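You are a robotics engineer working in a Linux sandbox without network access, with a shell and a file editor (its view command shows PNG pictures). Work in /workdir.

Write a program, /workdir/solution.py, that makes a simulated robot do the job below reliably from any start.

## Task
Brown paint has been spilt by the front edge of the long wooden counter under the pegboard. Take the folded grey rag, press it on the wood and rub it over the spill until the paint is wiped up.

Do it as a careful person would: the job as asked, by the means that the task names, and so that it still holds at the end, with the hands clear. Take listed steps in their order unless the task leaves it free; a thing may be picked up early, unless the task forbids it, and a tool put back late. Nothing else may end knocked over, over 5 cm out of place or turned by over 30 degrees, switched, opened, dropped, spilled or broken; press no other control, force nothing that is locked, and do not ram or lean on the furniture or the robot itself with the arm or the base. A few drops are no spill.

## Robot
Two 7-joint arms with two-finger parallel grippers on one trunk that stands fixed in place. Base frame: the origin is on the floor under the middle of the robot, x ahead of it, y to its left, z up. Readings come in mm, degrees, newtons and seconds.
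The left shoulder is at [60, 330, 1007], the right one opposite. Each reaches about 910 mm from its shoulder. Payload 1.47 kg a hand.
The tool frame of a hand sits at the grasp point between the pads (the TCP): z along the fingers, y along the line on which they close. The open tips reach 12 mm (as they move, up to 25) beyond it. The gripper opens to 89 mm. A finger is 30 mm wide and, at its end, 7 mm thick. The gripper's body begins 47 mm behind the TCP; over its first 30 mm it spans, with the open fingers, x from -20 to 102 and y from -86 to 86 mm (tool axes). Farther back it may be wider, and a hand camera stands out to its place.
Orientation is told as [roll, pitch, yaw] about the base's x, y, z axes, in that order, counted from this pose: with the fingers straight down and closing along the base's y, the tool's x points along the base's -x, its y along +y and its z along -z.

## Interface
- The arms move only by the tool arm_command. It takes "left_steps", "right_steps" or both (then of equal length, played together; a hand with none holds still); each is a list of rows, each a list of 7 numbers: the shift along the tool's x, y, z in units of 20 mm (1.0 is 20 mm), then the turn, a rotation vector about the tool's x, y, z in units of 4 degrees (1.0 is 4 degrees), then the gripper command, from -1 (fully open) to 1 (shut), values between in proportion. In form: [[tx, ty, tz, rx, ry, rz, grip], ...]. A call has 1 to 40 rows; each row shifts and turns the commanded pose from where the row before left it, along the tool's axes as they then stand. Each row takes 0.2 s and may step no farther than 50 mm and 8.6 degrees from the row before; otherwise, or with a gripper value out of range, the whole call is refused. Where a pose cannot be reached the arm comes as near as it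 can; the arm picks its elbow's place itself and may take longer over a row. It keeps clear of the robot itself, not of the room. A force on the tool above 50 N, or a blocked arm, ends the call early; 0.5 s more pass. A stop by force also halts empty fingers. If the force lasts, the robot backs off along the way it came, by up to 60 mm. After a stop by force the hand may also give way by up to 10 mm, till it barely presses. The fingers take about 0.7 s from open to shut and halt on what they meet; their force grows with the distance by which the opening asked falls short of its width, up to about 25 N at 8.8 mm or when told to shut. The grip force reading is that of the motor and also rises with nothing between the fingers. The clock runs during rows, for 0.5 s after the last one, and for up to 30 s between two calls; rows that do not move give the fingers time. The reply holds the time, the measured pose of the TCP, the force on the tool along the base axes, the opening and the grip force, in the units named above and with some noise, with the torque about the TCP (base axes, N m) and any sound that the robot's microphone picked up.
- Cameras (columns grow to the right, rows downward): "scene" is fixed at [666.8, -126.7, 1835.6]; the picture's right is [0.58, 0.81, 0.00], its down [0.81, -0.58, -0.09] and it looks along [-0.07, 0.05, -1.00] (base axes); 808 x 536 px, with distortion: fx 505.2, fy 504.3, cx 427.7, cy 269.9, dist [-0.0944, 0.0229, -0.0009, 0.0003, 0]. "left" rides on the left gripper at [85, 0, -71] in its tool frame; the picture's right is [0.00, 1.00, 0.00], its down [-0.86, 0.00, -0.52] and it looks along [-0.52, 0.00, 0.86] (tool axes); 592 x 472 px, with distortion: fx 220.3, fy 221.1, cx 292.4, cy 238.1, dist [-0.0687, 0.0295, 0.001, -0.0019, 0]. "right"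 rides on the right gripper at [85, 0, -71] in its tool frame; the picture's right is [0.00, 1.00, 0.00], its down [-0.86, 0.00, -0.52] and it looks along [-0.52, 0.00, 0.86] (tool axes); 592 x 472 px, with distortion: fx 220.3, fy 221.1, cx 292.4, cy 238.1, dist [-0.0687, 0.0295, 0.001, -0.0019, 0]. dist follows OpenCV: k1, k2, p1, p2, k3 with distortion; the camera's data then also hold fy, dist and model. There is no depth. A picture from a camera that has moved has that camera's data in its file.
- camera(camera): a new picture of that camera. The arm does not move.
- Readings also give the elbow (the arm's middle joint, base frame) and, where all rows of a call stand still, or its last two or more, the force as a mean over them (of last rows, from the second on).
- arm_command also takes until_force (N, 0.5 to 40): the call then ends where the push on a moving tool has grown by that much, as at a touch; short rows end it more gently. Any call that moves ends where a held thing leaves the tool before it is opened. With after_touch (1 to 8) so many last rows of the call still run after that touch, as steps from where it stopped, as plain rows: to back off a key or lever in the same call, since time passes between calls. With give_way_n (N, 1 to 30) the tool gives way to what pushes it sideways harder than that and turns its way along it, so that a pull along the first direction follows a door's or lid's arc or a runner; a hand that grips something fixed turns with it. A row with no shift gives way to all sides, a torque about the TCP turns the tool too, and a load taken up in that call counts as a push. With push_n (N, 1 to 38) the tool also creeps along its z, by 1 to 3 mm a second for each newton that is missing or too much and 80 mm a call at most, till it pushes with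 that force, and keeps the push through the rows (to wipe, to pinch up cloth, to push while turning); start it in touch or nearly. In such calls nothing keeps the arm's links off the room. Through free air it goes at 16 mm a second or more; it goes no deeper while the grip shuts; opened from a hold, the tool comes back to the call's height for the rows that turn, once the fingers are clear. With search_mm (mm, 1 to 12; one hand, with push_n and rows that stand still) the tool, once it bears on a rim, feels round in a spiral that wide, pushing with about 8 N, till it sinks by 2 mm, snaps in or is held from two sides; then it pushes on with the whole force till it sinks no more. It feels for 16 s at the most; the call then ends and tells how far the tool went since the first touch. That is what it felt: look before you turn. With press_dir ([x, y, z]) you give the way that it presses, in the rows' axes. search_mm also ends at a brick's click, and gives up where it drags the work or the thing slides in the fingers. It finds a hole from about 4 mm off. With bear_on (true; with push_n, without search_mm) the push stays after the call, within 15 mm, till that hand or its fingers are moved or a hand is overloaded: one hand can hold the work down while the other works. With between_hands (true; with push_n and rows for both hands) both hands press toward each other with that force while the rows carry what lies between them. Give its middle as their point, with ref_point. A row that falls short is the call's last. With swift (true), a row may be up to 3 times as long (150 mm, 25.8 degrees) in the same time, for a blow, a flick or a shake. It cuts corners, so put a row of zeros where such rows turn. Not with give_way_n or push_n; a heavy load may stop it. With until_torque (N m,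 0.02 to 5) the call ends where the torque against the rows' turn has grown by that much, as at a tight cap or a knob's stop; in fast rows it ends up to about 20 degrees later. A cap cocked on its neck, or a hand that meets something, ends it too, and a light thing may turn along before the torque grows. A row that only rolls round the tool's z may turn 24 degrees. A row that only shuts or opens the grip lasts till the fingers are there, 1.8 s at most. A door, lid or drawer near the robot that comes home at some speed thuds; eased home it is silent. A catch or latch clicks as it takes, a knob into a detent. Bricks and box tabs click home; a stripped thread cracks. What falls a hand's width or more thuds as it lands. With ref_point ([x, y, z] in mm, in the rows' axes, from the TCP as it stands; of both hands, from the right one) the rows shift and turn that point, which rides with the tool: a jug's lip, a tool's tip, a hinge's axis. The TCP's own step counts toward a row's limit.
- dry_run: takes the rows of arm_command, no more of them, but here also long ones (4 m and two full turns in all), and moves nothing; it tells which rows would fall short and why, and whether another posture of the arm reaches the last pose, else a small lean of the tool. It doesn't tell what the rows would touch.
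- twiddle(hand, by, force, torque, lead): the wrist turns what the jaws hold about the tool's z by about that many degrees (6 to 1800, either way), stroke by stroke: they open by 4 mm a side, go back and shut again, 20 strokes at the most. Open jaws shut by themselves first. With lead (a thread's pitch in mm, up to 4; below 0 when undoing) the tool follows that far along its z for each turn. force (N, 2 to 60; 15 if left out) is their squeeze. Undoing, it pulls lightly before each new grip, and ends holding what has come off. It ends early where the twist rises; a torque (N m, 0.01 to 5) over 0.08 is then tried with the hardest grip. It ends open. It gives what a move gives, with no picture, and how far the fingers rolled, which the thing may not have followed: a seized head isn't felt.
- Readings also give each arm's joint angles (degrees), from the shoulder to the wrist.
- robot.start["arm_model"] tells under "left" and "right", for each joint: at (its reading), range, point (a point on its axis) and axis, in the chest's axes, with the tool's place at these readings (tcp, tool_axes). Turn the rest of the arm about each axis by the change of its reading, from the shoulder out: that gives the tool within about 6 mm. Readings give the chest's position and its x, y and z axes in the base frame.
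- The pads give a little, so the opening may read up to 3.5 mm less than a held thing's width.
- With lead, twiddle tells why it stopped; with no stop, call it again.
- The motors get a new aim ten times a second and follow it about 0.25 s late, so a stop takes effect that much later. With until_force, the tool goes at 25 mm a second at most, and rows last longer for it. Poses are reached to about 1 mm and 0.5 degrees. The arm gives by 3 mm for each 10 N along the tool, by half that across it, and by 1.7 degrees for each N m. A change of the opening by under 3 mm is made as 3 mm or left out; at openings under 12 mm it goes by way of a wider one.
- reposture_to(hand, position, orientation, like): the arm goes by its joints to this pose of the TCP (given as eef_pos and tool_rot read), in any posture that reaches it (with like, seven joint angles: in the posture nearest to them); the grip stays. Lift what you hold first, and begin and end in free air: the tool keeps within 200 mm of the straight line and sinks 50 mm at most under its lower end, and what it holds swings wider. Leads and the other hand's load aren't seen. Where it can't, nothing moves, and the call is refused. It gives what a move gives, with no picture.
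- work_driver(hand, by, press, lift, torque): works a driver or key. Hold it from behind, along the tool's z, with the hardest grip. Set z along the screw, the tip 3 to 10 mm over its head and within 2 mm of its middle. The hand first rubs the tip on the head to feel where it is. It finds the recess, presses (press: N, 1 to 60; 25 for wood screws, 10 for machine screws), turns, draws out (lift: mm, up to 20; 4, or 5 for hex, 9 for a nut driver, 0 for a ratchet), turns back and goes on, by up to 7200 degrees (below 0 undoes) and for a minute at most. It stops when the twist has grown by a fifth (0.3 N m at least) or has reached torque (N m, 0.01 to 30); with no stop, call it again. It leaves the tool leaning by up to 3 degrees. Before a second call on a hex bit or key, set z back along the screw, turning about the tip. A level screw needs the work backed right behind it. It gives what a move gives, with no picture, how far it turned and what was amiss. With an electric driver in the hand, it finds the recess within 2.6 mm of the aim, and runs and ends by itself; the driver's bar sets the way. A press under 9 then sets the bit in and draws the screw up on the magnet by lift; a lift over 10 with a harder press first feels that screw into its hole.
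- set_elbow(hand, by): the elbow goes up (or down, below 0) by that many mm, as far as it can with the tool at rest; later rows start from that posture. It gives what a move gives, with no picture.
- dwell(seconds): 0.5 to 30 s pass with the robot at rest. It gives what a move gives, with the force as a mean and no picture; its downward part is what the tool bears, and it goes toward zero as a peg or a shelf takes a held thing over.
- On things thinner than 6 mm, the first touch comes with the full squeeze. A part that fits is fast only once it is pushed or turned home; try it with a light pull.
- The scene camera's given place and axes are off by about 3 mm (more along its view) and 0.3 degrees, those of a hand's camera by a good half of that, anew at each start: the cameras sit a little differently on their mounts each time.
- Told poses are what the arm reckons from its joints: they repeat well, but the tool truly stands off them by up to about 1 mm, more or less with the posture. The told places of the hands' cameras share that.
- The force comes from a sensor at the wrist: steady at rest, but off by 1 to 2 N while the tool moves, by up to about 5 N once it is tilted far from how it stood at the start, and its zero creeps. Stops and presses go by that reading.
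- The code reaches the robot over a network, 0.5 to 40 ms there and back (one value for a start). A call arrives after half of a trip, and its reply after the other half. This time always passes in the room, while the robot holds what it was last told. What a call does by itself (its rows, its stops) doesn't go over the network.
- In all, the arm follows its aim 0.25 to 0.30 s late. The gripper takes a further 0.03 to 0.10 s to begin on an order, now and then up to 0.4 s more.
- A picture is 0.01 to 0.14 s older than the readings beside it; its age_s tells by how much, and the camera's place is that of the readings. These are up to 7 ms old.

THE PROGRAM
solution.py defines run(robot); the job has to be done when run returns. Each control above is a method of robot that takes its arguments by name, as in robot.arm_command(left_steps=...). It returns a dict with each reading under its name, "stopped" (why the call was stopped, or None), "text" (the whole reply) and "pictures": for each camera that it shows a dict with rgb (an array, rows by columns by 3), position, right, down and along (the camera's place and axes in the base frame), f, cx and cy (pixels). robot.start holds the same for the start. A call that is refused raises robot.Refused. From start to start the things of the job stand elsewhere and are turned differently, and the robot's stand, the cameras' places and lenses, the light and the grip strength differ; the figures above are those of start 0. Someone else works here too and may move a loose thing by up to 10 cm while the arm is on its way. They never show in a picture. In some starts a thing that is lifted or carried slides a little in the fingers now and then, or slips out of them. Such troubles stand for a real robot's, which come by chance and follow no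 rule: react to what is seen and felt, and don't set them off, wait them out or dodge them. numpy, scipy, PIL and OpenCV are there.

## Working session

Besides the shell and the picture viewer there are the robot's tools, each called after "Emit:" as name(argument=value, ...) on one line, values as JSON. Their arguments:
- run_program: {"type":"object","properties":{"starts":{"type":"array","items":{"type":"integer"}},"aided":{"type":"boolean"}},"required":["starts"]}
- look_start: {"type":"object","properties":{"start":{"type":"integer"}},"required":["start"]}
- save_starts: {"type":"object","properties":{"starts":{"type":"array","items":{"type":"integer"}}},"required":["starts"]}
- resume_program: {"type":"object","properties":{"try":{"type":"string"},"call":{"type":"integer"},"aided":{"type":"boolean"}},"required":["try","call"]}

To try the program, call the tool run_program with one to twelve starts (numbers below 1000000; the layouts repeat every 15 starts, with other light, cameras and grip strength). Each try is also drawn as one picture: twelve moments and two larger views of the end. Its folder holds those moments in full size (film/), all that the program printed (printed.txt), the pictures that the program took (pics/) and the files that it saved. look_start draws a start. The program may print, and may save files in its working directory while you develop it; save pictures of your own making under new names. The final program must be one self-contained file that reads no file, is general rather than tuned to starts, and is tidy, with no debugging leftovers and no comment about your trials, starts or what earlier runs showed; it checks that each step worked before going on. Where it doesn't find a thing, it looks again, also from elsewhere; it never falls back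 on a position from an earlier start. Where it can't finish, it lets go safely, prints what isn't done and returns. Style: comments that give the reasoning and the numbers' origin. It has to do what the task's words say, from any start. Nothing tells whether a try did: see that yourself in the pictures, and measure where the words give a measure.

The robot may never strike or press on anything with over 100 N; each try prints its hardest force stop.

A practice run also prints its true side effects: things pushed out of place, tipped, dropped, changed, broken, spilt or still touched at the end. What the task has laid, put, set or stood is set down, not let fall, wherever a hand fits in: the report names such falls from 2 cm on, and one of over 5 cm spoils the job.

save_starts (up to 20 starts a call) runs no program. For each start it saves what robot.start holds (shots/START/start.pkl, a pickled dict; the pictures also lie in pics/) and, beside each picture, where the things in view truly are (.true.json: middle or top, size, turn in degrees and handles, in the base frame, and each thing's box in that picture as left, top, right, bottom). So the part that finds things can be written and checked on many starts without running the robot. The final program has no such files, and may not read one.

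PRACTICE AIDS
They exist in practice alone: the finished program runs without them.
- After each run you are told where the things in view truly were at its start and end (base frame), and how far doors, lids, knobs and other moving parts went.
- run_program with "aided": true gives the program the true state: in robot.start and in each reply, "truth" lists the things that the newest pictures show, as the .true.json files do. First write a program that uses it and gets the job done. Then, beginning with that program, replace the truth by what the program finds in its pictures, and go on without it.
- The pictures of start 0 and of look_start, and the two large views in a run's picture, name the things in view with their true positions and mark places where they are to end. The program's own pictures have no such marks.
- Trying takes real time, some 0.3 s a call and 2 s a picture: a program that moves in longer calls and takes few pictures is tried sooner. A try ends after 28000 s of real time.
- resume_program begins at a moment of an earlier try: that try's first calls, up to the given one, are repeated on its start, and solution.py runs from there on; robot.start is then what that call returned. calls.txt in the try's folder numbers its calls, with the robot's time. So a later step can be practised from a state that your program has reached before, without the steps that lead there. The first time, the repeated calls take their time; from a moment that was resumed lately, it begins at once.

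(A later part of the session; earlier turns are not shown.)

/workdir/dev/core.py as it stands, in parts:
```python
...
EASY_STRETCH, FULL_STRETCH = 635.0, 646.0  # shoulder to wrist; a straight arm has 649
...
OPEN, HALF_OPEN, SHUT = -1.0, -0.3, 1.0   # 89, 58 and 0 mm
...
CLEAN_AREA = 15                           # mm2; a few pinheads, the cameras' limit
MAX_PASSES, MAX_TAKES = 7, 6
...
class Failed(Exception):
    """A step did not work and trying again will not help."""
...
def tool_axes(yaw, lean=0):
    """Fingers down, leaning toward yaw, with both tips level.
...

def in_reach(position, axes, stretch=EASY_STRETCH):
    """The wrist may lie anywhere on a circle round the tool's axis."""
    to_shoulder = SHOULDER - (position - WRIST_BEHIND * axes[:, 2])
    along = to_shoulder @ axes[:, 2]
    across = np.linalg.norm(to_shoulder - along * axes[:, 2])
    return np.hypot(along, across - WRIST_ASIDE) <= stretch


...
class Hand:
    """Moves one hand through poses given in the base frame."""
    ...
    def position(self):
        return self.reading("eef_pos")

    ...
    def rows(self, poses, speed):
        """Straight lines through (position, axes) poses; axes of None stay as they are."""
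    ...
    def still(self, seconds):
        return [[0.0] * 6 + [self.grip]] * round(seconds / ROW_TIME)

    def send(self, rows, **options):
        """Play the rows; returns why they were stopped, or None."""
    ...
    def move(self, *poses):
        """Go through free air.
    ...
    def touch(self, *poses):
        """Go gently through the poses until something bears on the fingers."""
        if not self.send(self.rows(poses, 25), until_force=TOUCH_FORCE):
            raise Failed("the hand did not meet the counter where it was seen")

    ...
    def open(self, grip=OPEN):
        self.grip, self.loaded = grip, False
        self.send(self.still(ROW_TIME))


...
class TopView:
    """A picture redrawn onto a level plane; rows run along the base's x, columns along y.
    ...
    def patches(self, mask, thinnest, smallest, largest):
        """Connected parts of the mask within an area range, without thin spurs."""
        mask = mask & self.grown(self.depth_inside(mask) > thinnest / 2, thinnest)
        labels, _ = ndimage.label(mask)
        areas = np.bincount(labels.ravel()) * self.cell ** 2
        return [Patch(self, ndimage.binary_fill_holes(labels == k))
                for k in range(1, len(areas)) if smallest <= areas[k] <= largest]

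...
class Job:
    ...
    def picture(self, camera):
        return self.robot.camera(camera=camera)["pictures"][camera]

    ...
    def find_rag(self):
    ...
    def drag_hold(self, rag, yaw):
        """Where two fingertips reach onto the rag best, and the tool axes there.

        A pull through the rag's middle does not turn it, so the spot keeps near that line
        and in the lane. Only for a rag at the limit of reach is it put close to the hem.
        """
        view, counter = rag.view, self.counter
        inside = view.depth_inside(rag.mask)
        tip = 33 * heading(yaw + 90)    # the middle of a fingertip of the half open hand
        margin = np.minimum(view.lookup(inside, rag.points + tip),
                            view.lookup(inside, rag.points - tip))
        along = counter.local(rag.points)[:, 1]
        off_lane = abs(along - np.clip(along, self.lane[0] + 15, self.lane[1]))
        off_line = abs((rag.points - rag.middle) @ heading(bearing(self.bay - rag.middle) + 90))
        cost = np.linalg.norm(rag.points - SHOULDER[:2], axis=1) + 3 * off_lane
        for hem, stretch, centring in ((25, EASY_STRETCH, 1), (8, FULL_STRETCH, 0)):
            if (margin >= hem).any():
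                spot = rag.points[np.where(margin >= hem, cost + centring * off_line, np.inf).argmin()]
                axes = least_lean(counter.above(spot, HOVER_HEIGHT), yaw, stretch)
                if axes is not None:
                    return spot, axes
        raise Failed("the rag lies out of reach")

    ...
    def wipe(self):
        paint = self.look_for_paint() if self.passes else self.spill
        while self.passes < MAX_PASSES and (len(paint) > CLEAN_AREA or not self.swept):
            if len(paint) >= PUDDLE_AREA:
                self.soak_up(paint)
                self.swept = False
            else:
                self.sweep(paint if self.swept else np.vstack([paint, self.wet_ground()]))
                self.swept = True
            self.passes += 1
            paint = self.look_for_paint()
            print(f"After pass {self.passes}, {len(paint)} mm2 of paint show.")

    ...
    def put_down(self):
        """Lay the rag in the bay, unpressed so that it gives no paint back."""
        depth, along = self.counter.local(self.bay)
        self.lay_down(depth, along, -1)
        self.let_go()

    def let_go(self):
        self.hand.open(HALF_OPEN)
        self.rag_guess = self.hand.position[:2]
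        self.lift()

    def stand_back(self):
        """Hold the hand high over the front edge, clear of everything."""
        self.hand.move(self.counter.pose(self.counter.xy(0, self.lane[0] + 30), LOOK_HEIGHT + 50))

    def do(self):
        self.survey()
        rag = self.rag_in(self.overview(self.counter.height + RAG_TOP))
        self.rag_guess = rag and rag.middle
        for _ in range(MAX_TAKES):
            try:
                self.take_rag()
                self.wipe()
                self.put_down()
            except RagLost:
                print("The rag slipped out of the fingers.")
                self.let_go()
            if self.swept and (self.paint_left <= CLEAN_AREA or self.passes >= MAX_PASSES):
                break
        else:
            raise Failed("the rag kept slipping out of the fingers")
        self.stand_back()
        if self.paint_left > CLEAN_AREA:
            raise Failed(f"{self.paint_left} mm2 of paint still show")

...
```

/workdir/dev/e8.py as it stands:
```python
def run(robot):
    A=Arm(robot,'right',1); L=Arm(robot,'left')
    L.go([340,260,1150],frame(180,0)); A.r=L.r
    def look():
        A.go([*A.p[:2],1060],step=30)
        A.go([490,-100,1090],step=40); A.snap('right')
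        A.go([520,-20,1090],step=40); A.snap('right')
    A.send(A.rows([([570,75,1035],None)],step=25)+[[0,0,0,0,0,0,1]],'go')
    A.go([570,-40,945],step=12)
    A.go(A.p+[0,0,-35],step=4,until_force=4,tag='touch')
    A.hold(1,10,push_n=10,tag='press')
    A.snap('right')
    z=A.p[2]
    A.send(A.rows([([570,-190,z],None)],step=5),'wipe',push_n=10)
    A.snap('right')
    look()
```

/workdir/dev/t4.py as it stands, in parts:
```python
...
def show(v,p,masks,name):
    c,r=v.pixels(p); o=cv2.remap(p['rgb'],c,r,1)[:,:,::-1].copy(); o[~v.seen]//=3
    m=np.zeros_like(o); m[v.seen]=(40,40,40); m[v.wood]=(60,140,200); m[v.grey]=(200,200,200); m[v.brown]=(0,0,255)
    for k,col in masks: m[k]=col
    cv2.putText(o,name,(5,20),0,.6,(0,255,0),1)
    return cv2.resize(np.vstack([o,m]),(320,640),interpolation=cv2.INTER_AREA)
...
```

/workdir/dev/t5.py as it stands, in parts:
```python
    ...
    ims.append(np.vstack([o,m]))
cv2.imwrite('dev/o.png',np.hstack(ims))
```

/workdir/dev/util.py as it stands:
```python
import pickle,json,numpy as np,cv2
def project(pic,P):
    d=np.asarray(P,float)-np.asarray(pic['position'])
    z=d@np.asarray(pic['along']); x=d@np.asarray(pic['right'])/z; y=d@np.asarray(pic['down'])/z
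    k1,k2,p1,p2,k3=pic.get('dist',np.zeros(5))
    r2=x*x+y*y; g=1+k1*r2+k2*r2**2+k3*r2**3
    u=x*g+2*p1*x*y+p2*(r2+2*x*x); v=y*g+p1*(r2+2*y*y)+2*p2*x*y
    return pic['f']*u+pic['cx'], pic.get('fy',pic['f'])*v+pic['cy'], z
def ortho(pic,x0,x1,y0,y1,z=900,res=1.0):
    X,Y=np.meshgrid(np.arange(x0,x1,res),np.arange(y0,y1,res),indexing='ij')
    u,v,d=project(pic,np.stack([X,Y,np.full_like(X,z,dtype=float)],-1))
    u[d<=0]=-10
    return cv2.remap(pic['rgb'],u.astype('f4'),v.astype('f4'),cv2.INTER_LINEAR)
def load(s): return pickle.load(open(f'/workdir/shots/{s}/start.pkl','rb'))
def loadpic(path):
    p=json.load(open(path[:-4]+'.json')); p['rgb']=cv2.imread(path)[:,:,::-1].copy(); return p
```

```bash
cd /workdir; cp dev/core.py dev/core_v1.py; python3 - <<'E'
s=open('dev/core.py').read()
def rep(a,b):
    global s
    assert s.count(a)==1,(s.count(a),a)
    s=s.replace(a,b)
rep('''        and in the lane. Only for a rag at the limit of reach is it put close to the hem.
''','''        and in the lane. Only for a rag at the limit of reach is it put close to the hem;
        at full lean the fingertips still land 10 mm beyond it.
''')
rep('''((25, EASY_STRETCH, 1), (8, FULL_STRETCH, 0)):''','''((25, EASY_STRETCH, 1), (12, FULL_STRETCH, 0), (2, FULL_STRETCH, 0)):''')
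rep('''                self.put_down()
            except RagLost:
                print("The rag slipped out of the fingers.")
                self.let_go()
            if self.swept and (self.paint_left <= CLEAN_AREA or self.passes >= MAX_PASSES):
                break
        else:
            raise Failed("the rag kept slipping out of the fingers")
        self.stand_back()
''','''                self.put_down()
                break
            except RagLost:
                print("The rag slipped out of the fingers.")
                self.let_go()
        else:
            raise Failed("the rag kept slipping out of the fingers")
        self.find_rag()     # it has to lie on the counter, not hang on a finger
        self.stand_back()
''')
open('dev/core.py','w').write(s)

import pickle
plan={100:('drop','move<pinch',2,5),101:('drop','move<lay_down',1,3),102:('drop','touch<lay_down',1,15),103:('drop','press<rub',1,25),
104:('drop','move<lift',1,5),105:('drop','move<look_for_paint',1,9),106:('drop','move<look_for_paint',6,9),107:('drop','move<lay_down',3,3),
108:('shift','move<draw_near',1,(0,100,0)),109:('shift','move<draw_near',1,(0,-80,20)),110:('shift','move<draw_near',1,(90,0,0)),111:('shift','move<pinch',1,(0,95,-15))}
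P={}
for k,v in plan.items():
    d=pickle.load(open(f'shots/{k}/start.pkl','rb')); key=tuple(round(x) for x in d['pictures']['scene']['position']); P[key]=v; print(k,key,d['right_eef_pos'])
open('dev/wrap2.py','w').write('''

_PLAN = %r
_plain_run = run


class _Spy:
    def __init__(self, robot):
        self._r, self.start, self.Refused, self.n = robot, robot.start, robot.Refused, 0
        eye = np.array(robot.start["pictures"]["scene"]["position"])
        self.plan = _PLAN[min(_PLAN, key=lambda k: np.linalg.norm(eye - k))]
        self.count, self.last, self.truth = {}, robot.start, None
        print("PLAN", self.plan)

    def shift(self, dx, dy, turn):
        h = Hand(self._r, "right"); h.reply = self.last; h.grip = HALF_OPEN
        p0, a0 = h.position, h.axes
        c = np.array(self.truth["centre"][:2]); spot = c + ((-40, -55) if dx > 0 else (-25, 0) if c[0] > 800 else (0, 0))
        if dy > 0 and c[0] > 800: spot = c + (-35, -50)
        goal = spot + (dx, dy)
        yaw = 10 if c[0] > 800 else 0
        lean = 60 if dx > 0 else 46 if c[0] > 800 else 24
        axes = tool_axes(yaw, lean)
        h.move((np.append(spot, 970), axes)); h.touch((np.append(spot, 905), None))
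        h.send(h.still(0.6) + h.rows([(np.append(goal, h.position[2]), tool_axes(yaw + turn, lean))], 60), push_n=7, press_dir=(-h.axes[2]).tolist())
        h.move((h.position + (-10, 0, 50), None)); h.move((p0, a0))

    def __getattr__(self, name):
        import sys
        def call(**k):
            f = sys._getframe(1); names = []
            while f and f.f_code.co_name not in ("run", "do"):
                if f.f_code.co_name not in ("send", "<listcomp>"): names.append(f.f_code.co_name)
                f = f.f_back
            tag = "<".join(names[:2]); hit = False
            if name == "arm_command":
                self.count[tag] = self.count.get(tag, 0) + 1
                hit = tag == self.plan[1] and self.count[tag] == self.plan[2]
            if hit and self.plan[0] == "shift":
                print("HARNESS shifts the rag"); self.shift(*self.plan[3])
            if hit and self.plan[0] == "drop":
                print("HARNESS drops the rag")
                self._r.arm_command(**{**k, "right_steps": k["right_steps"][:self.plan[3]]})
                self._r.arm_command(right_steps=[[0] * 6 + [-0.5]] * 3)
                if tag == "press<rub": self._r.arm_command(right_steps=[[0, 0, -1.5, 0, 0, 0, -0.5]])
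                r = dict(self._r.arm_command(right_steps=[[0] * 6 + [1]])); r["stopped"] = "slip (harness)"
            else:
                r = getattr(self._r, name)(**k)
            self.n += 1
            if name == "camera":
                rag = [t for t in r.get("truth") or [] if "rag" in t.get("name", "")]
                if rag: self.truth = rag[0]
                print(f"#{self.n} camera {k['camera']} {'<'.join(names[1:4])}", rag and rag[0]["centre"])
            else:
                self.last = r
                s = "left" if "left_steps" in k else "right"
                g = lambda n, d=0: np.round(r[f"{s}_{n}"], d).tolist()
                print(f"#{self.n} t={r['t']:.0f} {tag} p={g('eef_pos')} r={g('tool_rot')} F={g('force', 1)} w={g('grip_width', 1)}", (r["stopped"] or "")[:50])
            return r
        return call


def run(robot):
    _plain_run(_Spy(robot))
    print(" " * 2500)
''' % P)
E
cat dev/core.py dev/wrap2.py > solution.py; python3 -c "import solution"; grep -n "truth" dev/e8.py dev/lib.py | head -3
```

```text
100 (725, -170, 1819) [346.7, -182.2, 1115.7]
101 (812, -191, 1816) [324.6, -218.5, 1143.8]
102 (837, -259, 1786) [381.8, -261.1, 1114.7]
103 (770, -315, 1806) [314.8, -232.9, 1174.5]
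104 (824, -340, 2138) [343.4, -187.9, 1145.7]
105 (634, 153, 1818) [345.6, -183.3, 1100.8]
106 (700, 19, 1830) [343.7, -186.7, 1134.8]
107 (734, -245, 1812) [328.5, -213.2, 1138.0]
108 (837, -173, 1816) [335.0, -202.7, 1126.1]
109 (675, -181, 1833) [333.4, -205.4, 1125.0]
110 (739, -52, 1866) [310.6, -238.8, 1198.9]
111 (888, -120, 1785) [365.8, -284.1, 1104.2]
dev/lib.py:47:        for th in r.get('truth') or []:
```

Emit:
run_program(starts=[100,101,102,103,104,105,106,107,108,109,110,111], aided=true)

```text
start 100: the program ran to its end; ended at 266 s after 125 calls; force stops 0; side effects: none; picture: runs/014_start100/film.png
truly, at the start (base frame, mm): grey rag middle [901.0, -91.0, 906.0], its own corners [[962.0, 31.0, 903.0], [958.0, 30.0, 909.0], [955.0, -210.0, 909.0], [959.0, -210.0, 903.0]], 53% lying open; wire wheel middle [680.0, -320.0, 1050.0], turned to 0.0 degrees (shut 0.0, open 360.0); drill chuck middle [735.0, 300.0, 1224.0], turned to 0.0 degrees (shut 0.0, open 360.0); buffer switch middle [597.0, -470.0, 939.0], turned to -0.0 degrees (shut 0.0, open 50.0); drill quill middle [735.0, 300.0, 1303.0], slid to -0.0 (shut 0.0, open 66.0)
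truly, at the end (base frame, mm): grey rag middle [697.0, -103.0, 919.0], its own corners [[766.0, -96.0, 903.0], [764.0, -86.0, 903.0], [757.0, -111.0, 908.0], [755.0, -106.0, 909.0]], 22% lying open; wire wheel middle [680.0, -320.0, 1050.0], turned to 0.0 degrees (shut 0.0, open 360.0); drill chuck middle [735.0, 300.0, 1224.0], turned to 0.0 degrees (shut 0.0, open 360.0); buffer switch middle [597.0, -470.0, 939.0], turned to -0.0 degrees (shut 0.0, open 50.0); drill quill middle [735.0, 300.0, 1303.0], slid to -0.0 (shut 0.0, open 66.0)
truly, parts that move: wire wheel turns from 0 (shut) to 360 (open) degrees: 0 at the start, 0 to 0 on the way, 0 at the end; drill chuck turns from 0 (shut) to 360 (open) degrees: 0 at the start, 0 to 0 on the way, 0 at the end; buffer switch turns from 0 (shut) to 50 (open) degrees: -0 at the start, -0 to -0 on the way, -0 at the end; drill quill slides from 0 (shut) to 66 (open) mm: -0 at the start, -0 to -0 on the way, -0 at the end; buffing drawer slides from 0 (shut) to 340 (open) mm: 0 at the start, 0 to 0 on the way, 0 at the end; sandpaper drawer slides from 0 (shut) to 340 (open) mm: -0 at the start, -0 to -0 on the way, -0 at the end; drill feed lever turns from 0 (shut) to 120 (open) degrees: -0 at the start, -0 to -0 on the way, -0 at the end

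start 101: the program ran to its end; ended at 173 s after 82 calls; force stops 0; side effects: none; picture: runs/014_start101/film.png
truly, at the start (base frame, mm): grey rag middle [901.0, -191.0, 906.0], its own corners [[962.0, -69.0, 903.0], [957.0, -70.0, 909.0], [955.0, -310.0, 909.0], [959.0, -310.0, 903.0]], 53% lying open; drill chuck middle [735.0, 200.0, 1224.0], turned to 0.0 degrees (shut 0.0, open 360.0); wire wheel middle [680.0, -420.0, 1050.0], turned to 0.0 degrees (shut 0.0, open 360.0); drill quill middle [735.0, 200.0, 1303.0], slid to -0.0 (shut 0.0, open 66.0)
truly, at the end (base frame, mm): grey rag middle [701.0, -204.0, 919.0], its own corners [[769.0, -204.0, 903.0], [771.0, -193.0, 904.0], [753.0, -208.0, 903.0], [750.0, -205.0, 909.0]], 22% lying open; wire wheel middle [680.0, -420.0, 1050.0], turned to 0.0 degrees (shut 0.0, open 360.0); drill press switch middle [667.0, 200.0, 1384.0], turned to -0.0 degrees (shut 0.0, open 50.0); drill chuck middle [735.0, 200.0, 1224.0], turned to 0.0 degrees (shut 0.0, open 360.0); drill quill middle [735.0, 200.0, 1303.0], slid to -0.0 (shut 0.0, open 66.0)
truly, parts that move: drill chuck turns from 0 (shut) to 360 (open) degrees: 0 at the start, 0 to 0 on the way, 0 at the end; wire wheel turns from 0 (shut) to 360 (open) degrees: 0 at the start, 0 to 0 on the way, 0 at the end; drill quill slides from 0 (shut) to 66 (open) mm: -0 at the start, -0 to -0 on the way, -0 at the end; drill press switch turns from 0 (shut) to 50 (open) degrees: -0 at the start, -0 to -0 on the way, -0 at the end; buffer switch turns from 0 (shut) to 50 (open) degrees: -0 at the start, -0 to -0 on the way, -0 at the end; buffing drawer slides from 0 (shut) to 340 (open) mm: 0 at the start, 0 to 0 on the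 way, 0 at the end; sandpaper drawer slides from 0 (shut) to 340 (open) mm: -0 at the start, -0 to -0 on the way, -0 at the end; drill feed lever turns from 0 (shut) to 120 (open) degrees: -0 at the start, -0 to -0 on the way, -0 at the end

start 102: the program ran to its end; ended at 214 s after 104 calls; force stops 0; side effects: none; picture: runs/014_start102/film.png
truly, at the start (base frame, mm): grey rag middle [901.0, -141.0, 906.0], its own corners [[962.0, -19.0, 903.0], [958.0, -20.0, 909.0], [955.0, -260.0, 909.0], [959.0, -260.0, 903.0]], 53% lying open; wire wheel middle [680.0, -370.0, 1050.0], turned to 0.0 degrees (shut 0.0, open 360.0); drill chuck middle [735.0, 250.0, 1224.0], turned to 0.0 degrees (shut 0.0, open 360.0); drill quill middle [735.0, 250.0, 1303.0], slid to -0.0 (shut 0.0, open 66.0); drill press switch middle [667.0, 250.0, 1384.0], turned to -0.0 degrees (shut 0.0, open 50.0); buffer switch middle [597.0, -520.0, 939.0], turned to -0.0 degrees (shut 0.0, open 50.0); drill feed lever middle [752.0, 165.0, 1441.0], turned to -0.0 degrees (shut 0.0, open 120.0)
truly, at the end (base frame, mm): grey rag middle [694.0, -154.0, 926.0], its own corners [[691.0, -119.0, 903.0], [721.0, -121.0, 902.0], [646.0, -199.0, 904.0], [659.0, -187.0, 903.0]], 17% lying open; wire wheel middle [680.0, -370.0, 1050.0], turned to 0.0 degrees (shut 0.0, open 360.0); drill press switch middle [667.0, 250.0, 1384.0], turned to -0.0 degrees (shut 0.0, open 50.0); drill chuck middle [735.0, 250.0, 1224.0], turned to 0.0 degrees (shut 0.0, open 360.0); drill quill middle [735.0, 250.0, 1303.0], slid to -0.0 (shut 0.0, open 66.0)
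truly, parts that move: wire wheel turns from 0 (shut) to 360 (open) degrees: 0 at the start, 0 to 0 on the way, 0 at the end; drill chuck turns from 0 (shut) to 360 (open) degrees: 0 at the start, 0 to 0 on the way, 0 at the end; drill quill slides from 0 (shut) to 66 (open) mm: -0 at the start, -0 to -0 on the way, -0 at the end; drill press switch turns from 0 (shut) to 50 (open) degrees: -0 at the start, -0 to -0 on the way, -0 at the end; buffer switch turns from 0 (shut) to 50 (open) degrees: -0 at the start, -0 to -0 on the way, -0 at the end; drill feed lever turns from 0 (shut) to 120 (open) degrees: -0 at the start, -0 to -0 on the way, -0 at the end; buffing drawer slides from 0 (shut) to 340 (open) mm: 0 at the start, 0 to 0 on the way, 0 at the end; sandpaper drawer slides from 0 (shut) to 340 (open) mm: -0 at the start, -0 to -0 on the way, -0 at the end

start 103: the program ran to its end; ended at 82 s after 40 calls; force stops 0; side effects: none; picture: runs/014_start103/film.png
truly, at the start (base frame, mm): grey rag middle [901.0, -141.0, 906.0], its own corners [[962.0, -19.0, 903.0], [958.0, -20.0, 909.0], [955.0, -260.0, 909.0], [959.0, -260.0, 903.0]], 53% lying open; drill chuck middle [735.0, 250.0, 1224.0], turned to 0.0 degrees (shut 0.0, open 360.0); drill press switch middle [667.0, 250.0, 1384.0], turned to -0.0 degrees (shut 0.0, open 50.0); wire wheel middle [680.0, -370.0, 1050.0], turned to 0.0 degrees (shut 0.0, open 360.0); drill quill middle [735.0, 250.0, 1303.0], slid to -0.0 (shut 0.0, open 66.0)
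truly, at the end (base frame, mm): grey rag middle [700.0, -90.0, 911.0], its own corners [[753.0, -8.0, 903.0], [754.0, -20.0, 909.0], [764.0, -69.0, 903.0], [758.0, -42.0, 903.0]], 30% lying open; wire wheel middle [680.0, -370.0, 1050.0], turned to 0.0 degrees (shut 0.0, open 360.0); drill press switch middle [667.0, 250.0, 1384.0], turned to -0.0 degrees (shut 0.0, open 50.0); drill chuck middle [735.0, 250.0, 1224.0], turned to 0.0 degrees (shut 0.0, open 360.0); buffer switch middle [597.0, -520.0, 939.0], turned to -0.0 degrees (shut 0.0, open 50.0); drill quill middle [735.0, 250.0, 1303.0], slid to -0.0 (shut 0.0, open 66.0)
truly, parts that move: drill chuck turns from 0 (shut) to 360 (open) degrees: 0 at the start, 0 to 0 on the way, 0 at the end; drill press switch turns from 0 (shut) to 50 (open) degrees: -0 at the start, -0 to -0 on the way, -0 at the end; wire wheel turns from 0 (shut) to 360 (open) degrees: 0 at the start, 0 to 0 on the way, 0 at the end; drill quill slides from 0 (shut) to 66 (open) mm: -0 at the start, -0 to -0 on the way, -0 at the end; buffer switch turns from 0 (shut) to 50 (open) degrees: -0 at the start, -0 to -0 on the way, -0 at the end; buffing drawer slides from 0 (shut) to 340 (open) mm: 0 at the start, 0 to 0 on the way, 0 at the end; sandpaper drawer slides from 0 (shut) to 340 (open) mm: -0 at the start, -0 to -0 on the way, -0 at the end; drill feed lever turns from 0 (shut) to 120 (open) degrees: -0 at the start, -0 to -0 on the way, -0 at the end

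start 104: the program ran to its end; ended at 168 s after 75 calls; force stops 0; side effects: none; picture: runs/014_start104/film.png
truly, at the start (base frame, mm): grey rag middle [901.0, -141.0, 906.0], its own corners [[962.0, -19.0, 903.0], [958.0, -20.0, 909.0], [955.0, -260.0, 909.0], [959.0, -260.0, 903.0]], 53% lying open; wire wheel middle [680.0, -370.0, 1050.0], turned to 0.0 degrees (shut 0.0, open 360.0); drill chuck middle [735.0, 250.0, 1224.0], turned to 0.0 degrees (shut 0.0, open 360.0); drill press switch middle [667.0, 250.0, 1384.0], turned to -0.0 degrees (shut 0.0, open 50.0); drill quill middle [735.0, 250.0, 1303.0], slid to -0.0 (shut 0.0, open 66.0)
truly, at the end (base frame, mm): grey rag middle [691.0, -153.0, 923.0], its own corners [[710.0, -140.0, 902.0], [739.0, -136.0, 903.0], [624.0, -154.0, 905.0], [657.0, -118.0, 903.0]], 25% lying open; wire wheel middle [680.0, -370.0, 1050.0], turned to 0.0 degrees (shut 0.0, open 360.0); drill press switch middle [667.0, 250.0, 1384.0], turned to -0.0 degrees (shut 0.0, open 50.0); drill chuck middle [735.0, 250.0, 1224.0], turned to 0.0 degrees (shut 0.0, open 360.0); buffer switch middle [597.0, -520.0, 939.0], turned to -0.0 degrees (shut 0.0, open 50.0); drill quill middle [735.0, 250.0, 1303.0], slid to -0.0 (shut 0.0, open 66.0)
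truly, parts that move: wire wheel turns from 0 (shut) to 360 (open) degrees: 0 at the start, 0 to 0 on the way, 0 at the end; drill chuck turns from 0 (shut) to 360 (open) degrees: 0 at the start, 0 to 0 on the way, 0 at the end; drill press switch turns from 0 (shut) to 50 (open) degrees: -0 at the start, -0 to -0 on the way, -0 at the end; drill quill slides from 0 (shut) to 66 (open) mm: -0 at the start, -0 to -0 on the way, -0 at the end; buffer switch turns from 0 (shut) to 50 (open) degrees: -0 at the start, -0 to -0 on the way, -0 at the end; buffing drawer slides from 0 (shut) to 340 (open) mm: 0 at the start, 0 to 0 on the way, 0 at the end; sandpaper drawer slides from 0 (shut) to 340 (open) mm: -0 at the start, -0 to -0 on the way, -0 at the end; drill feed lever turns from 0 (shut) to 120 (open) degrees: -0 at the start, -0 to -0 on the way, -0 at the end

start 105: the program ran to its end; ended at 145 s after 70 calls; force stops 0; side effects: none; picture: runs/014_start105/film.png
truly, at the start (base frame, mm): grey rag middle [901.0, -141.0, 906.0], its own corners [[962.0, -19.0, 903.0], [958.0, -20.0, 909.0], [955.0, -260.0, 909.0], [959.0, -260.0, 903.0]], 53% lying open; wire wheel middle [680.0, -370.0, 1050.0], turned to 0.0 degrees (shut 0.0, open 360.0)
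truly, at the end (base frame, mm): grey rag middle [692.0, -162.0, 921.0], its own corners [[750.0, -164.0, 910.0], [751.0, -164.0, 903.0], [749.0, -175.0, 922.0], [749.0, -166.0, 920.0]], 19% lying open; wire wheel middle [680.0, -370.0, 1050.0], turned to 0.0 degrees (shut 0.0, open 360.0); buffer switch middle [597.0, -520.0, 939.0], turned to -0.0 degrees (shut 0.0, open 50.0)
truly, parts that move: wire wheel turns from 0 (shut) to 360 (open) degrees: 0 at the start, 0 to 0 on the way, 0 at the end; buffer switch turns from 0 (shut) to 50 (open) degrees: -0 at the start, -0 to -0 on the way, -0 at the end; buffing drawer slides from 0 (shut) to 340 (open) mm: 0 at the start, 0 to 0 on the way, 0 at the end; sandpaper drawer slides from 0 (shut) to 340 (open) mm: -0 at the start, -0 to -0 on the way, -0 at the end; drill feed lever turns from 0 (shut) to 120 (open) degrees: -0 at the start, -0 to -0 on the way, -0 at the end

start 106: the program ran to its end; ended at 141 s after 73 calls; force stops 0; side effects: none; picture: runs/014_start106/film.png
truly, at the start (base frame, mm): grey rag middle [901.0, -91.0, 906.0], its own corners [[962.0, 31.0, 903.0], [958.0, 30.0, 909.0], [955.0, -210.0, 909.0], [959.0, -210.0, 903.0]], 53% lying open; wire wheel middle [680.0, -320.0, 1050.0], turned to 0.0 degrees (shut 0.0, open 360.0); buffer switch middle [597.0, -470.0, 939.0], turned to -0.0 degrees (shut 0.0, open 50.0)
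truly, at the end (base frame, mm): grey rag middle [527.0, 71.0, 914.0], its own corners [[585.0, 71.0, 907.0], [580.0, 83.0, 903.0], [581.0, 51.0, 903.0], [579.0, 63.0, 907.0]], 28% lying open; wire wheel middle [680.0, -320.0, 1050.0], turned to 0.0 degrees (shut 0.0, open 360.0); buffer switch middle [597.0, -470.0, 939.0], turned to -0.0 degrees (shut 0.0, open 50.0)
truly, parts that move: wire wheel turns from 0 (shut) to 360 (open) degrees: 0 at the start, 0 to 0 on the way, 0 at the end; buffer switch turns from 0 (shut) to 50 (open) degrees: -0 at the start, -0 to -0 on the way, -0 at the end; buffing drawer slides from 0 (shut) to 340 (open) mm: 0 at the start, 0 to 0 on the way, 0 at the end; sandpaper drawer slides from 0 (shut) to 340 (open) mm: -0 at the start, -0 to -0 on the way, -0 at the end

start 107: the program ran to its end; ended at 181 s after 87 calls; force stops 0; side effects: none; picture: runs/014_start107/film.png
truly, at the start (base frame, mm): grey rag middle [901.0, -141.0, 906.0], its own corners [[962.0, -19.0, 903.0], [958.0, -20.0, 909.0], [955.0, -260.0, 909.0], [959.0, -260.0, 903.0]], 53% lying open; wire wheel middle [680.0, -370.0, 1050.0], turned to 0.0 degrees (shut 0.0, open 360.0); drill chuck middle [735.0, 250.0, 1224.0], turned to 0.0 degrees (shut 0.0, open 360.0); drill quill middle [735.0, 250.0, 1303.0], slid to -0.0 (shut 0.0, open 66.0)
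truly, at the end (base frame, mm): grey rag middle [701.0, -166.0, 920.0], its own corners [[703.0, -215.0, 903.0], [729.0, -221.0, 903.0], [685.0, -215.0, 903.0], [687.0, -180.0, 903.0]], 22% lying open; wire wheel middle [680.0, -370.0, 1050.0], turned to 0.0 degrees (shut 0.0, open 360.0); drill chuck middle [735.0, 250.0, 1224.0], turned to 0.0 degrees (shut 0.0, open 360.0); drill quill middle [735.0, 250.0, 1303.0], slid to -0.0 (shut 0.0, open 66.0)
truly, parts that move: wire wheel turns from 0 (shut) to 360 (open) degrees: 0 at the start, 0 to 0 on the way, 0 at the end; drill chuck turns from 0 (shut) to 360 (open) degrees: 0 at the start, 0 to 0 on the way, 0 at the end; drill quill slides from 0 (shut) to 66 (open) mm: -0 at the start, -0 to -0 on the way, -0 at the end; buffer switch turns from 0 (shut) to 50 (open) degrees: -0 at the start, -0 to -0 on the way, -0 at the end; buffing drawer slides from 0 (shut) to 340 (open) mm: 0 at the start, 0 to 0 on the way, 0 at the end; sandpaper drawer slides from 0 (shut) to 340 (open) mm: -0 at the start, -0 to -0 on the way, -0 at the end; drill feed lever turns from 0 (shut) to 120 (open) degrees: -0 at the start, -0 to -0 on the way, -0 at the end

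start 108: the program ran to its end; ended at 136 s after 65 calls; force stops 0; side effects: none; picture: runs/014_start108/film.png
truly, at the start (base frame, mm): grey rag middle [901.0, -191.0, 906.0], its own corners [[962.0, -69.0, 903.0], [957.0, -70.0, 909.0], [955.0, -310.0, 909.0], [959.0, -310.0, 903.0]], 53% lying open; drill chuck middle [735.0, 200.0, 1224.0], turned to 0.0 degrees (shut 0.0, open 360.0); drill press switch middle [667.0, 200.0, 1384.0], turned to -0.0 degrees (shut 0.0, open 50.0); wire wheel middle [680.0, -420.0, 1050.0], turned to 0.0 degrees (shut 0.0, open 360.0)
truly, at the end (base frame, mm): grey rag middle [700.0, -185.0, 912.0], its own corners [[761.0, -118.0, 904.0], [761.0, -122.0, 913.0], [767.0, -168.0, 903.0], [768.0, -149.0, 903.0]], 30% lying open; wire wheel middle [680.0, -420.0, 1050.0], turned to 0.0 degrees (shut 0.0, open 360.0); drill press switch middle [667.0, 200.0, 1384.0], turned to -0.0 degrees (shut 0.0, open 50.0); drill chuck middle [735.0, 200.0, 1224.0], turned to 0.0 degrees (shut 0.0, open 360.0)
truly, parts that move: drill chuck turns from 0 (shut) to 360 (open) degrees: 0 at the start, 0 to 0 on the way, 0 at the end; drill press switch turns from 0 (shut) to 50 (open) degrees: -0 at the start, -0 to -0 on the way, -0 at the end; wire wheel turns from 0 (shut) to 360 (open) degrees: 0 at the start, 0 to 0 on the way, 0 at the end; buffer switch turns from 0 (shut) to 50 (open) degrees: -0 at the start, -0 to -0 on the way, -0 at the end; buffing drawer slides from 0 (shut) to 340 (open) mm: 0 at the start, 0 to 0 on the way, 0 at the end; sandpaper drawer slides from 0 (shut) to 340 (open) mm: -0 at the start, -0 to -0 on the way, -0 at the end; drill feed lever turns from 0 (shut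) to 120 (open) degrees: -0 at the start, -0 to -0 on the way, -0 at the end

start 109: the program ran to its end; ended at 140 s after 65 calls; force stops 0; side effects: none; picture: runs/014_start109/film.png
truly, at the start (base frame, mm): grey rag middle [901.0, -141.0, 906.0], its own corners [[962.0, -19.0, 903.0], [958.0, -20.0, 909.0], [955.0, -260.0, 909.0], [959.0, -260.0, 903.0]], 53% lying open; wire wheel middle [680.0, -370.0, 1050.0], turned to 0.0 degrees (shut 0.0, open 360.0)
truly, at the end (base frame, mm): grey rag middle [699.0, -119.0, 913.0], its own corners [[761.0, -58.0, 907.0], [758.0, -60.0, 914.0], [757.0, -83.0, 903.0], [754.0, -65.0, 903.0]], 26% lying open; wire wheel middle [680.0, -370.0, 1050.0], turned to 3.9 degrees (shut 0.0, open 360.0); drill chuck middle [735.0, 250.0, 1224.0], turned to 0.0 degrees (shut 0.0, open 360.0); buffer switch middle [597.0, -520.0, 939.0], turned to -0.0 degrees (shut 0.0, open 50.0); drill quill middle [735.0, 250.0, 1303.0], slid to -0.0 (shut 0.0, open 66.0)
truly, parts that move: wire wheel turns from 0 (shut) to 360 (open) degrees: 0 at the start, 0 to 4 on the way, 3.9 at the end; drill chuck turns from 0 (shut) to 360 (open) degrees: 0 at the start, 0 to 0 on the way, 0 at the end; drill quill slides from 0 (shut) to 66 (open) mm: -0 at the start, -0 to -0 on the way, -0 at the end; buffer switch turns from 0 (shut) to 50 (open) degrees: -0 at the start, -0 to -0 on the way, -0 at the end; buffing drawer slides from 0 (shut) to 340 (open) mm: 0 at the start, 0 to 0 on the way, 0 at the end; sandpaper drawer slides from 0 (shut) to 340 (open) mm: -0 at the start, -0 to -0 on the way, -0 at the end; drill feed lever turns from 0 (shut) to 120 (open) degrees: -0 at the start, -0 to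 -0 on the way, -0 at the end

start 110: the program ran to its end; ended at 130 s after 61 calls; force stops 0; side effects: buffer wire was changed; picture: runs/014_start110/film.png
truly, at the start (base frame, mm): grey rag middle [901.0, -141.0, 906.0], its own corners [[962.0, -19.0, 903.0], [958.0, -20.0, 909.0], [955.0, -260.0, 909.0], [959.0, -260.0, 903.0]], 53% lying open; drill chuck middle [735.0, 250.0, 1224.0], turned to 0.0 degrees (shut 0.0, open 360.0); wire wheel middle [680.0, -370.0, 1050.0], turned to 0.0 degrees (shut 0.0, open 360.0)
truly, at the end (base frame, mm): grey rag middle [700.0, -129.0, 912.0], its own corners [[766.0, -72.0, 907.0], [764.0, -78.0, 914.0], [766.0, -112.0, 903.0], [767.0, -83.0, 903.0]], 28% lying open; wire wheel middle [680.0, -370.0, 1050.0], turned to -64.0 degrees (shut 0.0, open 360.0); drill chuck middle [735.0, 250.0, 1224.0], turned to 0.0 degrees (shut 0.0, open 360.0); buffer switch middle [597.0, -520.0, 939.0], turned to -0.0 degrees (shut 0.0, open 50.0)
truly, parts that move: drill chuck turns from 0 (shut) to 360 (open) degrees: 0 at the start, 0 to 0 on the way, 0 at the end; wire wheel turns from 0 (shut) to 360 (open) degrees: 0 at the start, -64 to 32.7 on the way, -64 at the end; buffer switch turns from 0 (shut) to 50 (open) degrees: -0 at the start, -0 to -0 on the way, -0 at the end; buffing drawer slides from 0 (shut) to 340 (open) mm: 0 at the start, 0 to 0 on the way, 0 at the end; sandpaper drawer slides from 0 (shut) to 340 (open) mm: -0 at the start, -0 to -0 on the way, -0 at the end; drill feed lever turns from 0 (shut) to 120 (open) degrees: -0 at the start, -0 to -0 on the way, -0 at the end

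start 111: the program ran to its end; ended at 145 s after 72 calls; force stops 0; side effects: none; picture: runs/014_start111/film.png
truly, at the start (base frame, mm): grey rag middle [901.0, -141.0, 906.0], its own corners [[962.0, -19.0, 903.0], [958.0, -20.0, 909.0], [955.0, -260.0, 909.0], [959.0, -260.0, 903.0]], 53% lying open; wire wheel middle [680.0, -370.0, 1050.0], turned to 0.0 degrees (shut 0.0, open 360.0); drill chuck middle [735.0, 250.0, 1224.0], turned to 0.0 degrees (shut 0.0, open 360.0); drill quill middle [735.0, 250.0, 1303.0], slid to -0.0 (shut 0.0, open 66.0)
truly, at the end (base frame, mm): grey rag middle [701.0, -137.0, 912.0], its own corners [[758.0, -60.0, 903.0], [760.0, -65.0, 910.0], [766.0, -136.0, 903.0], [766.0, -93.0, 903.0]], 30% lying open; wire wheel middle [680.0, -370.0, 1050.0], turned to 0.0 degrees (shut 0.0, open 360.0); drill chuck middle [735.0, 250.0, 1224.0], turned to 0.0 degrees (shut 0.0, open 360.0); drill quill middle [735.0, 250.0, 1303.0], slid to -0.0 (shut 0.0, open 66.0)
truly, parts that move: wire wheel turns from 0 (shut) to 360 (open) degrees: 0 at the start, 0 to 0 on the way, 0 at the end; drill chuck turns from 0 (shut) to 360 (open) degrees: 0 at the start, 0 to 0 on the way, 0 at the end; drill quill slides from 0 (shut) to 66 (open) mm: -0 at the start, -0 to -0 on the way, -0 at the end; buffing drawer slides from 0 (shut) to 340 (open) mm: 0 at the start, 0 to 0 on the way, 0 at the end; sandpaper drawer slides from 0 (shut) to 340 (open) mm: -0 at the start, -0 to -0 on the way, -0 at the end; buffing mop turns from 0 (shut) to 360 (open) degrees: 0 at the start, 0 to 0 on the way, 0 at the end; drill feed lever turns from 0 (shut) to 120 (open) degrees: -0 at the start, -0 to -0 on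 the way, -0 at the end
```

```bash
cd /workdir; for s in 100 101 102 103 104 105 106 107 108 109 110 111; do echo "== $s: $(grep -v '^#' runs/014_start$s/printed.txt | grep -v -E '^ *$|Spill' | sed 's/ mm2 of paint show.//; s/After pass /p/' | tr '\n' '|')"; done; for s in 103 106; do echo; echo $s; sed -n '/HARNESS/,$p' runs/014_start$s/printed.txt | cut -c1-170 | grep -v '^ *$'; done
```

```text
== 100: PLAN ('drop', 'move<pinch', 2, 5)|HARNESS drops the rag|The rag slipped out of the fingers.|p1, 1035|p2, 37|p3, 23|p4, 80|p5, 22|p6, 33|p7, 15|The paint is wiped up and the rag lies on the counter.|
== 101: PLAN ('drop', 'move<lay_down', 1, 3)|HARNESS drops the rag|The rag slipped out of the fingers.|p1, 867|p2, 0|p3, 7|The paint is wiped up and the rag lies on the counter.|
== 102: PLAN ('drop', 'touch<lay_down', 1, 15)|HARNESS drops the rag|The rag slipped out of the fingers.|p1, 65|p2, 120|p3, 100|p4, 76|p5, 15|The paint is wiped up and the rag lies on the counter.|
== 103: PLAN ('drop', 'press<rub', 1, 25)|HARNESS drops the rag|The wiping is not done: the hand was held up on the counter (slip (harness)).|
== 104: PLAN ('drop', 'move<lift', 1, 5)|HARNESS drops the rag|The rag slipped out of the fingers.|p1, 102|p2, 0|The paint is wiped up and the rag lies on the counter.|
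== 105: PLAN ('drop', 'move<look_for_paint', 1, 9)|HARNESS drops the rag|The rag slipped out of the fingers.|p2, 0|The paint is wiped up and the rag lies on the counter.|
== 106: PLAN ('drop', 'move<look_for_paint', 6, 9)|p1, 228|HARNESS drops the rag|The rag slipped out of the fingers.|The wiping is not done: the rag was not found on the counter.|
== 107: PLAN ('drop', 'move<lay_down', 3, 3)|p1, 237|p2, 44|HARNESS drops the rag|The rag slipped out of the fingers.|p3, 3|The paint is wiped up and the rag lies on the counter.|
== 108: PLAN ('shift', 'move<draw_near', 1, (0, 100, 0))|HARNESS shifts the rag|p1, 70|p2, 1|The paint is wiped up and the rag lies on the counter.|
== 109: PLAN ('shift', 'move<draw_near', 1, (0, -80, 20))|HARNESS shifts the rag|p1, 221|p2, 0|The paint is wiped up and the rag lies on the counter.|
== 110: PLAN ('shift', 'move<draw_near', 1, (90, 0, 0))|HARNESS shifts the rag|p1, 117|p2, 9|The paint is wiped up and the rag lies on the counter.|
== 111: PLAN ('shift', 'move<pinch', 1, (0, 95, -15))|HARNESS shifts the rag|p1, 170|p2, 9|The paint is wiped up and the rag lies on the counter.|

103
HARNESS drops the rag
#27 t=62 press<rub p=[569.0, -28.0, 957.0] r=[-0.0, 0.0, 180.0] F=[0.0, 0.0, 0.2] w=5.8 slip (harness)
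#28 t=63 press<rub p=[569.0, -28.0, 957.0] r=[-0.0, 0.0, 180.0] F=[-0.2, -0.1, 0.1] w=5.8 
The wiping is not done: the hand was held up on the counter (slip (harness)).
#29 t=64 move<lift p=[569.0, -28.0, 1061.0] r=[0.0, -0.0, -180.0] F=[0.1, 0.2, -0.4] w=5.8 
#30 t=66 move<lay_down p=[697.0, -32.0, 1053.0] r=[-0.0, 14.0, -180.0] F=[0.1, 0.1, -0.3] w=5.8 
#31 t=74 touch<lay_down p=[697.0, -161.0, 940.0] r=[0.0, 0.0, 180.0] F=[0.1, -0.2, 2.4] w=5.8 stopped in row 38 (right hand): the force on the t
#32 t=75 touch<lay_down p=[697.0, -161.0, 940.0] r=[0.0, 0.0, 180.0] F=[0.3, -0.5, 2.7] w=5.8 
#33 t=76 open<let_go p=[696.0, -160.0, 938.0] r=[0.0, 0.0, 180.0] F=[-0.3, -0.1, 0.9] w=57.6 
#34 t=78 move<lift p=[696.0, -161.0, 1061.0] r=[0.0, 6.0, 180.0] F=[0.2, 0.1, -1.0] w=57.6 
#35 t=78 open<let_go p=[696.0, -161.0, 1061.0] r=[0.0, 6.0, 180.0] F=[-0.1, 0.0, 0.1] w=57.6 
#36 t=79 move<lift p=[696.0, -161.0, 1061.0] r=[0.0, 6.0, 180.0] F=[-0.1, 0.1, 0.1] w=57.6 
#37 t=82 move<stand_back p=[463.0, -182.0, 1140.0] r=[0.0, 0.0, -180.0] F=[0.1, -0.1, 0.0] w=57.6 

106
HARNESS drops the rag
#47 t=109 move<look_for_paint p=[527.0, 66.0, 1088.0] r=[0.0, 0.0, 180.0] F=[0.2, 0.1, 0.1] w=0.0 slip (harness)
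#48 t=110 move<look_for_paint p=[527.0, 66.0, 1088.0] r=[0.0, 0.0, 180.0] F=[0.2, 0.1, 0.1] w=0.0 
The rag slipped out of the fingers.
#49 t=111 open<let_go p=[527.0, 66.0, 1088.0] r=[0.0, 0.0, 180.0] F=[0.1, 0.1, 0.2] w=58.0 
#50 t=112 move<lift p=[528.0, 67.0, 1059.0] r=[0.0, 0.0, 180.0] F=[0.1, -0.1, -0.1] w=58.0 
#51 t=113 move<look_for_rag p=[503.0, 67.0, 1091.0] r=[-0.0, -0.0, 180.0] F=[0.4, 0.1, -0.1] w=58.0 
#52 camera right rag_view<look_for_rag<find_rag [527.0, 71.0, 914.0]
#53 t=115 move<stand_back p=[463.0, -131.0, 1139.0] r=[-0.0, 0.0, 180.0] F=[0.0, 0.0, 0.1] w=58.0 
#54 camera scene overview<rag_places<find_rag [527.0, 71.0, 914.0]
#55 t=118 move<look_for_rag p=[503.0, 68.0, 1092.0] r=[0.0, -0.0, -180.0] F=[0.0, 0.0, -0.1] w=58.0 
#56 camera right rag_view<look_for_rag<find_rag [527.0, 71.0, 914.0]
#57 t=121 move<look_for_rag p=[780.0, -161.0, 1062.0] r=[-0.0, 25.0, -180.0] F=[0.0, 0.4, -0.4] w=58.0 
#58 camera right rag_view<look_for_rag<find_rag [527.0, 71.0, 914.0]
#59 t=124 move<look_for_rag p=[742.0, 66.0, 1030.0] r=[-0.0, 40.0, 180.0] F=[0.1, 0.0, 0.7] w=58.0 
#60 camera right rag_view<look_for_rag<find_rag [527.0, 71.0, 914.0]
#61 t=126 move<look_for_rag p=[665.0, -160.0, 1085.0] r=[0.0, 10.0, 180.0] F=[0.3, 0.0, 0.0] w=58.0 
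#62 camera right rag_view<look_for_rag<find_rag [527.0, 71.0, 914.0]
#63 t=129 move<look_for_rag p=[635.0, 68.0, 1070.0] r=[0.0, 20.0, 180.0] F=[-0.1, 0.1, 0.2] w=58.0 
#64 camera right rag_view<look_for_rag<find_rag [527.0, 71.0, 914.0]
#65 t=132 move<look_for_rag p=[539.0, -160.0, 1090.0] r=[-0.0, 0.0, -180.0] F=[0.1, 0.0, 0.3] w=58.0 
#66 camera right rag_view<look_for_rag<find_rag [527.0, 71.0, 914.0]
#67 t=135 move<look_for_rag p=[523.0, 67.0, 1087.0] r=[0.0, 5.0, 180.0] F=[0.1, 0.0, 0.3] w=58.0 
#68 camera right rag_view<look_for_rag<find_rag [527.0, 71.0, 914.0]
The wiping is not done: the rag was not found on the counter.
#69 t=136 open<let_go p=[523.0, 67.0, 1087.0] r=[0.0, 5.0, 180.0] F=[0.1, 0.0, 0.3] w=58.0 
#70 t=138 move<lift p=[523.0, 67.0, 1061.0] r=[0.0, 0.0, -180.0] F=[0.0, -0.1, 0.5] w=58.0 
#71 t=141 move<stand_back p=[462.0, -130.0, 1138.0] r=[0.0, 0.0, -180.0] F=[0.1, 0.0, 0.2] w=58.0 
```

```bash
cd /workdir; for s in 109 110; do echo $s; sed -n '/HARNESS/,/press<pinch/p' runs/014_start$s/printed.txt | cut -c1-150; sed -n 9,26p runs/014_start$s/calls.txt | cut -c1-150; done
```

```text
109
HARNESS shifts the rag
#11 t=26 move<draw_near p=[875.0, -143.0, 969.0] r=[0.0, 38.0, -168.0] F=[-0.2, -0.2, -0.1] w=58.0 
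#12 camera right rag_view<rag_has_stayed<draw_near [899.0, -166.0, 906.0]
#13 t=28 move<look_for_rag p=[786.0, -140.0, 1054.0] r=[0.0, 30.0, -180.0] F=[-0.1, -0.1, 0.6] w=58.0 
#14 camera right rag_view<look_for_rag<find_rag [899.0, -166.0, 906.0]
#15 t=30 move<draw_near p=[869.0, -165.0, 970.0] r=[0.0, 36.0, -169.0] F=[-0.3, 0.3, -0.2] w=58.0 
#16 camera right rag_view<rag_has_stayed<draw_near [899.0, -166.0, 906.0]
#17 t=33 touch<draw_near p=[869.0, -166.0, 932.0] r=[0.0, 36.0, -169.0] F=[-0.5, -0.2, 1.9] w=58.0 stopped in row 11 (right hand): the force on the t
#18 t=36 press<draw_near p=[668.0, -157.0, 930.0] r=[-0.0, 36.0, -176.0] F=[2.2, 0.4, 7.4] w=58.4 
#19 t=38 move<draw_near p=[664.0, -157.0, 963.0] r=[-0.0, 36.0, -176.0] F=[0.5, -0.4, 0.0] w=58.0 
#20 t=39 move<look_for_rag p=[659.0, -161.0, 1090.0] r=[0.0, 5.0, -180.0] F=[-0.3, -0.4, -0.2] w=58.0 
#21 camera right rag_view<look_for_rag<find_rag [698.0, -161.0, 906.0]
#22 t=42 move<pinch p=[700.0, -161.0, 970.0] r=[-0.0, 0.0, -179.0] F=[0.1, 0.1, 0.2] w=88.8 
#23 camera right rag_view<rag_has_stayed<pinch [698.0, -161.0, 906.0]
#24 t=45 touch<pinch p=[700.0, -160.0, 920.0] r=[-0.0, 0.0, -179.0] F=[-0.2, 0.2, 2.2] w=88.8 stopped in row 14 (right hand): the force on the t
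#25 t=46 press<pinch p=[701.0, -160.0, 918.0] r=[-0.0, 0.0, -179.0] F=[-0.5, -0.2, 7.5] w=89.2 
9 15.0 s arm_command
10 15.1 s camera
11 16.8 s arm_command
12 19.6 s arm_command
13 21.7 s arm_command
14 22.8 s arm_command
15 24.5 s arm_command
16 26.2 s arm_command
17 26.2 s camera
18 28.0 s arm_command
19 28.0 s camera
20 29.8 s arm_command
21 29.8 s camera
22 32.6 s arm_command
23 36.5 s arm_command
24 37.5 s arm_command
25 39.2 s arm_command
26 39.2 s camera
110
HARNESS shifts the rag
#11 t=24 move<draw_near p=[874.0, -144.0, 974.0] r=[0.0, 38.0, -167.0] F=[-1.3, -0.2, -1.0] w=58.0 
#12 camera right rag_view<rag_has_stayed<draw_near [901.0, -141.0, 906.0]
#13 t=27 touch<draw_near p=[875.0, -143.0, 932.0] r=[0.0, 38.0, -167.0] F=[-0.9, -0.7, 1.0] w=58.0 stopped in row 12 (right hand): the force on the t
#14 t=31 press<draw_near p=[674.0, -167.0, 930.0] r=[-0.0, 39.0, -166.0] F=[2.6, -0.2, 8.3] w=58.4 
#15 t=32 move<draw_near p=[669.0, -166.0, 967.0] r=[-0.0, 38.0, -166.0] F=[-1.0, -0.6, -1.1] w=58.0 
#16 t=34 move<look_for_rag p=[660.0, -161.0, 1093.0] r=[0.0, 5.0, -180.0] F=[-0.2, 0.0, -0.4] w=58.0 
#17 camera right rag_view<look_for_rag<find_rag [699.0, -163.0, 906.0]
#18 t=35 move<pinch p=[702.0, -163.0, 974.0] r=[0.0, -0.0, -180.0] F=[0.1, 0.1, -0.4] w=88.8 
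#19 camera right rag_view<rag_has_stayed<pinch [699.0, -163.0, 906.0]
#20 t=38 touch<pinch p=[702.0, -161.0, 920.0] r=[0.0, 0.0, -180.0] F=[-0.2, 0.0, 1.8] w=88.8 stopped in row 14 (right hand): the force on the t
#21 t=40 press<pinch p=[702.0, -160.0, 918.0] r=[0.0, 0.0, -180.0] F=[-0.9, -0.8, 7.7] w=89.2 
9 14.8 s arm_command
10 14.8 s camera
11 16.6 s arm_command
12 17.9 s arm_command
13 19.2 s arm_command
14 20.4 s arm_command
15 21.9 s arm_command
16 23.8 s arm_command
17 23.8 s camera
18 26.8 s arm_command
19 30.8 s arm_command
20 31.8 s arm_command
21 33.5 s arm_command
22 33.5 s camera
23 35.3 s arm_command
24 35.3 s camera
25 38.5 s arm_command
26 39.7 s arm_command
```

```bash
cd /workdir; cat > dev/t7.py <<'E'
import sys,glob; sys.path.insert(0,'dev')
from util import *; import core; from t4 import show
ims=[]
for f,xy in [(a.split(':')[0],tuple(map(float,a.split(':')[1].split(',')))) for a in sys.argv[1:]]:
    p=loadpic(f); hand='right' in f
    v=core.TopView(p,908,xy,300,2,hand); on=v.xy[...,0]>471
    cloth=v.grey&on&(v.light>-0.9)&(v.light<0.45)
    print(f,[(np.rint(q.middle).tolist(),int(q.area),round(float(q.wood_around),2),bool(q.cut_off),np.round(np.percentile(v.light[q.mask],[5,50,95]),2).tolist()) for q in v.patches(cloth,16,2000,65000)])
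    r=v.rag(on,np.array(xy))
    ims.append(show(v,p,[(r.mask,(255,100,0))] if r else [],f[9:17]+f[-14:-10]))
cv2.imwrite('dev/o.png',np.hstack(ims))
E
ls runs/014_start106/pics/*.png | tail -10 | tr '\n' ' '; R=runs/014_start106/pics; F=($(ls $R/*_right.png | tail -8)); python3 dev/t7.py ${F[0]}:527,66 ${F[1]}:527,66 ${F[6]}:560,-100 ${F[7]}:560,66 $(ls $R/*_scene.png | tail -1):560,0
```

```text
runs/014_start106/pics/059_right.png runs/014_start106/pics/068_right.png runs/014_start106/pics/071_scene.png runs/014_start106/pics/073_right.png runs/014_start106/pics/076_right.png runs/014_start106/pics/078_right.png runs/014_start106/pics/080_right.png runs/014_start106/pics/083_right.png runs/014_start106/pics/085_right.png runs/014_start106/pics/087_right.png runs/014_start106/pics/068_right.png [([528.0, 72.0], 15032, 0.58, False, [-0.08, 0.08, 0.17])]
runs/014_start106/pics/073_right.png [([528.0, 72.0], 14972, 0.57, False, [-0.08, 0.08, 0.17])]
runs/014_start106/pics/085_right.png [([527.0, 76.0], 15224, 0.54, False, [-0.17, 0.09, 0.18])]
runs/014_start106/pics/087_right.png [([527.0, 72.0], 15032, 0.55, False, [-0.04, 0.08, 0.2])]
runs/014_start106/pics/071_scene.png [([528.0, 70.0], 15040, 0.62, False, [-0.12, 0.08, 0.17])]
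```

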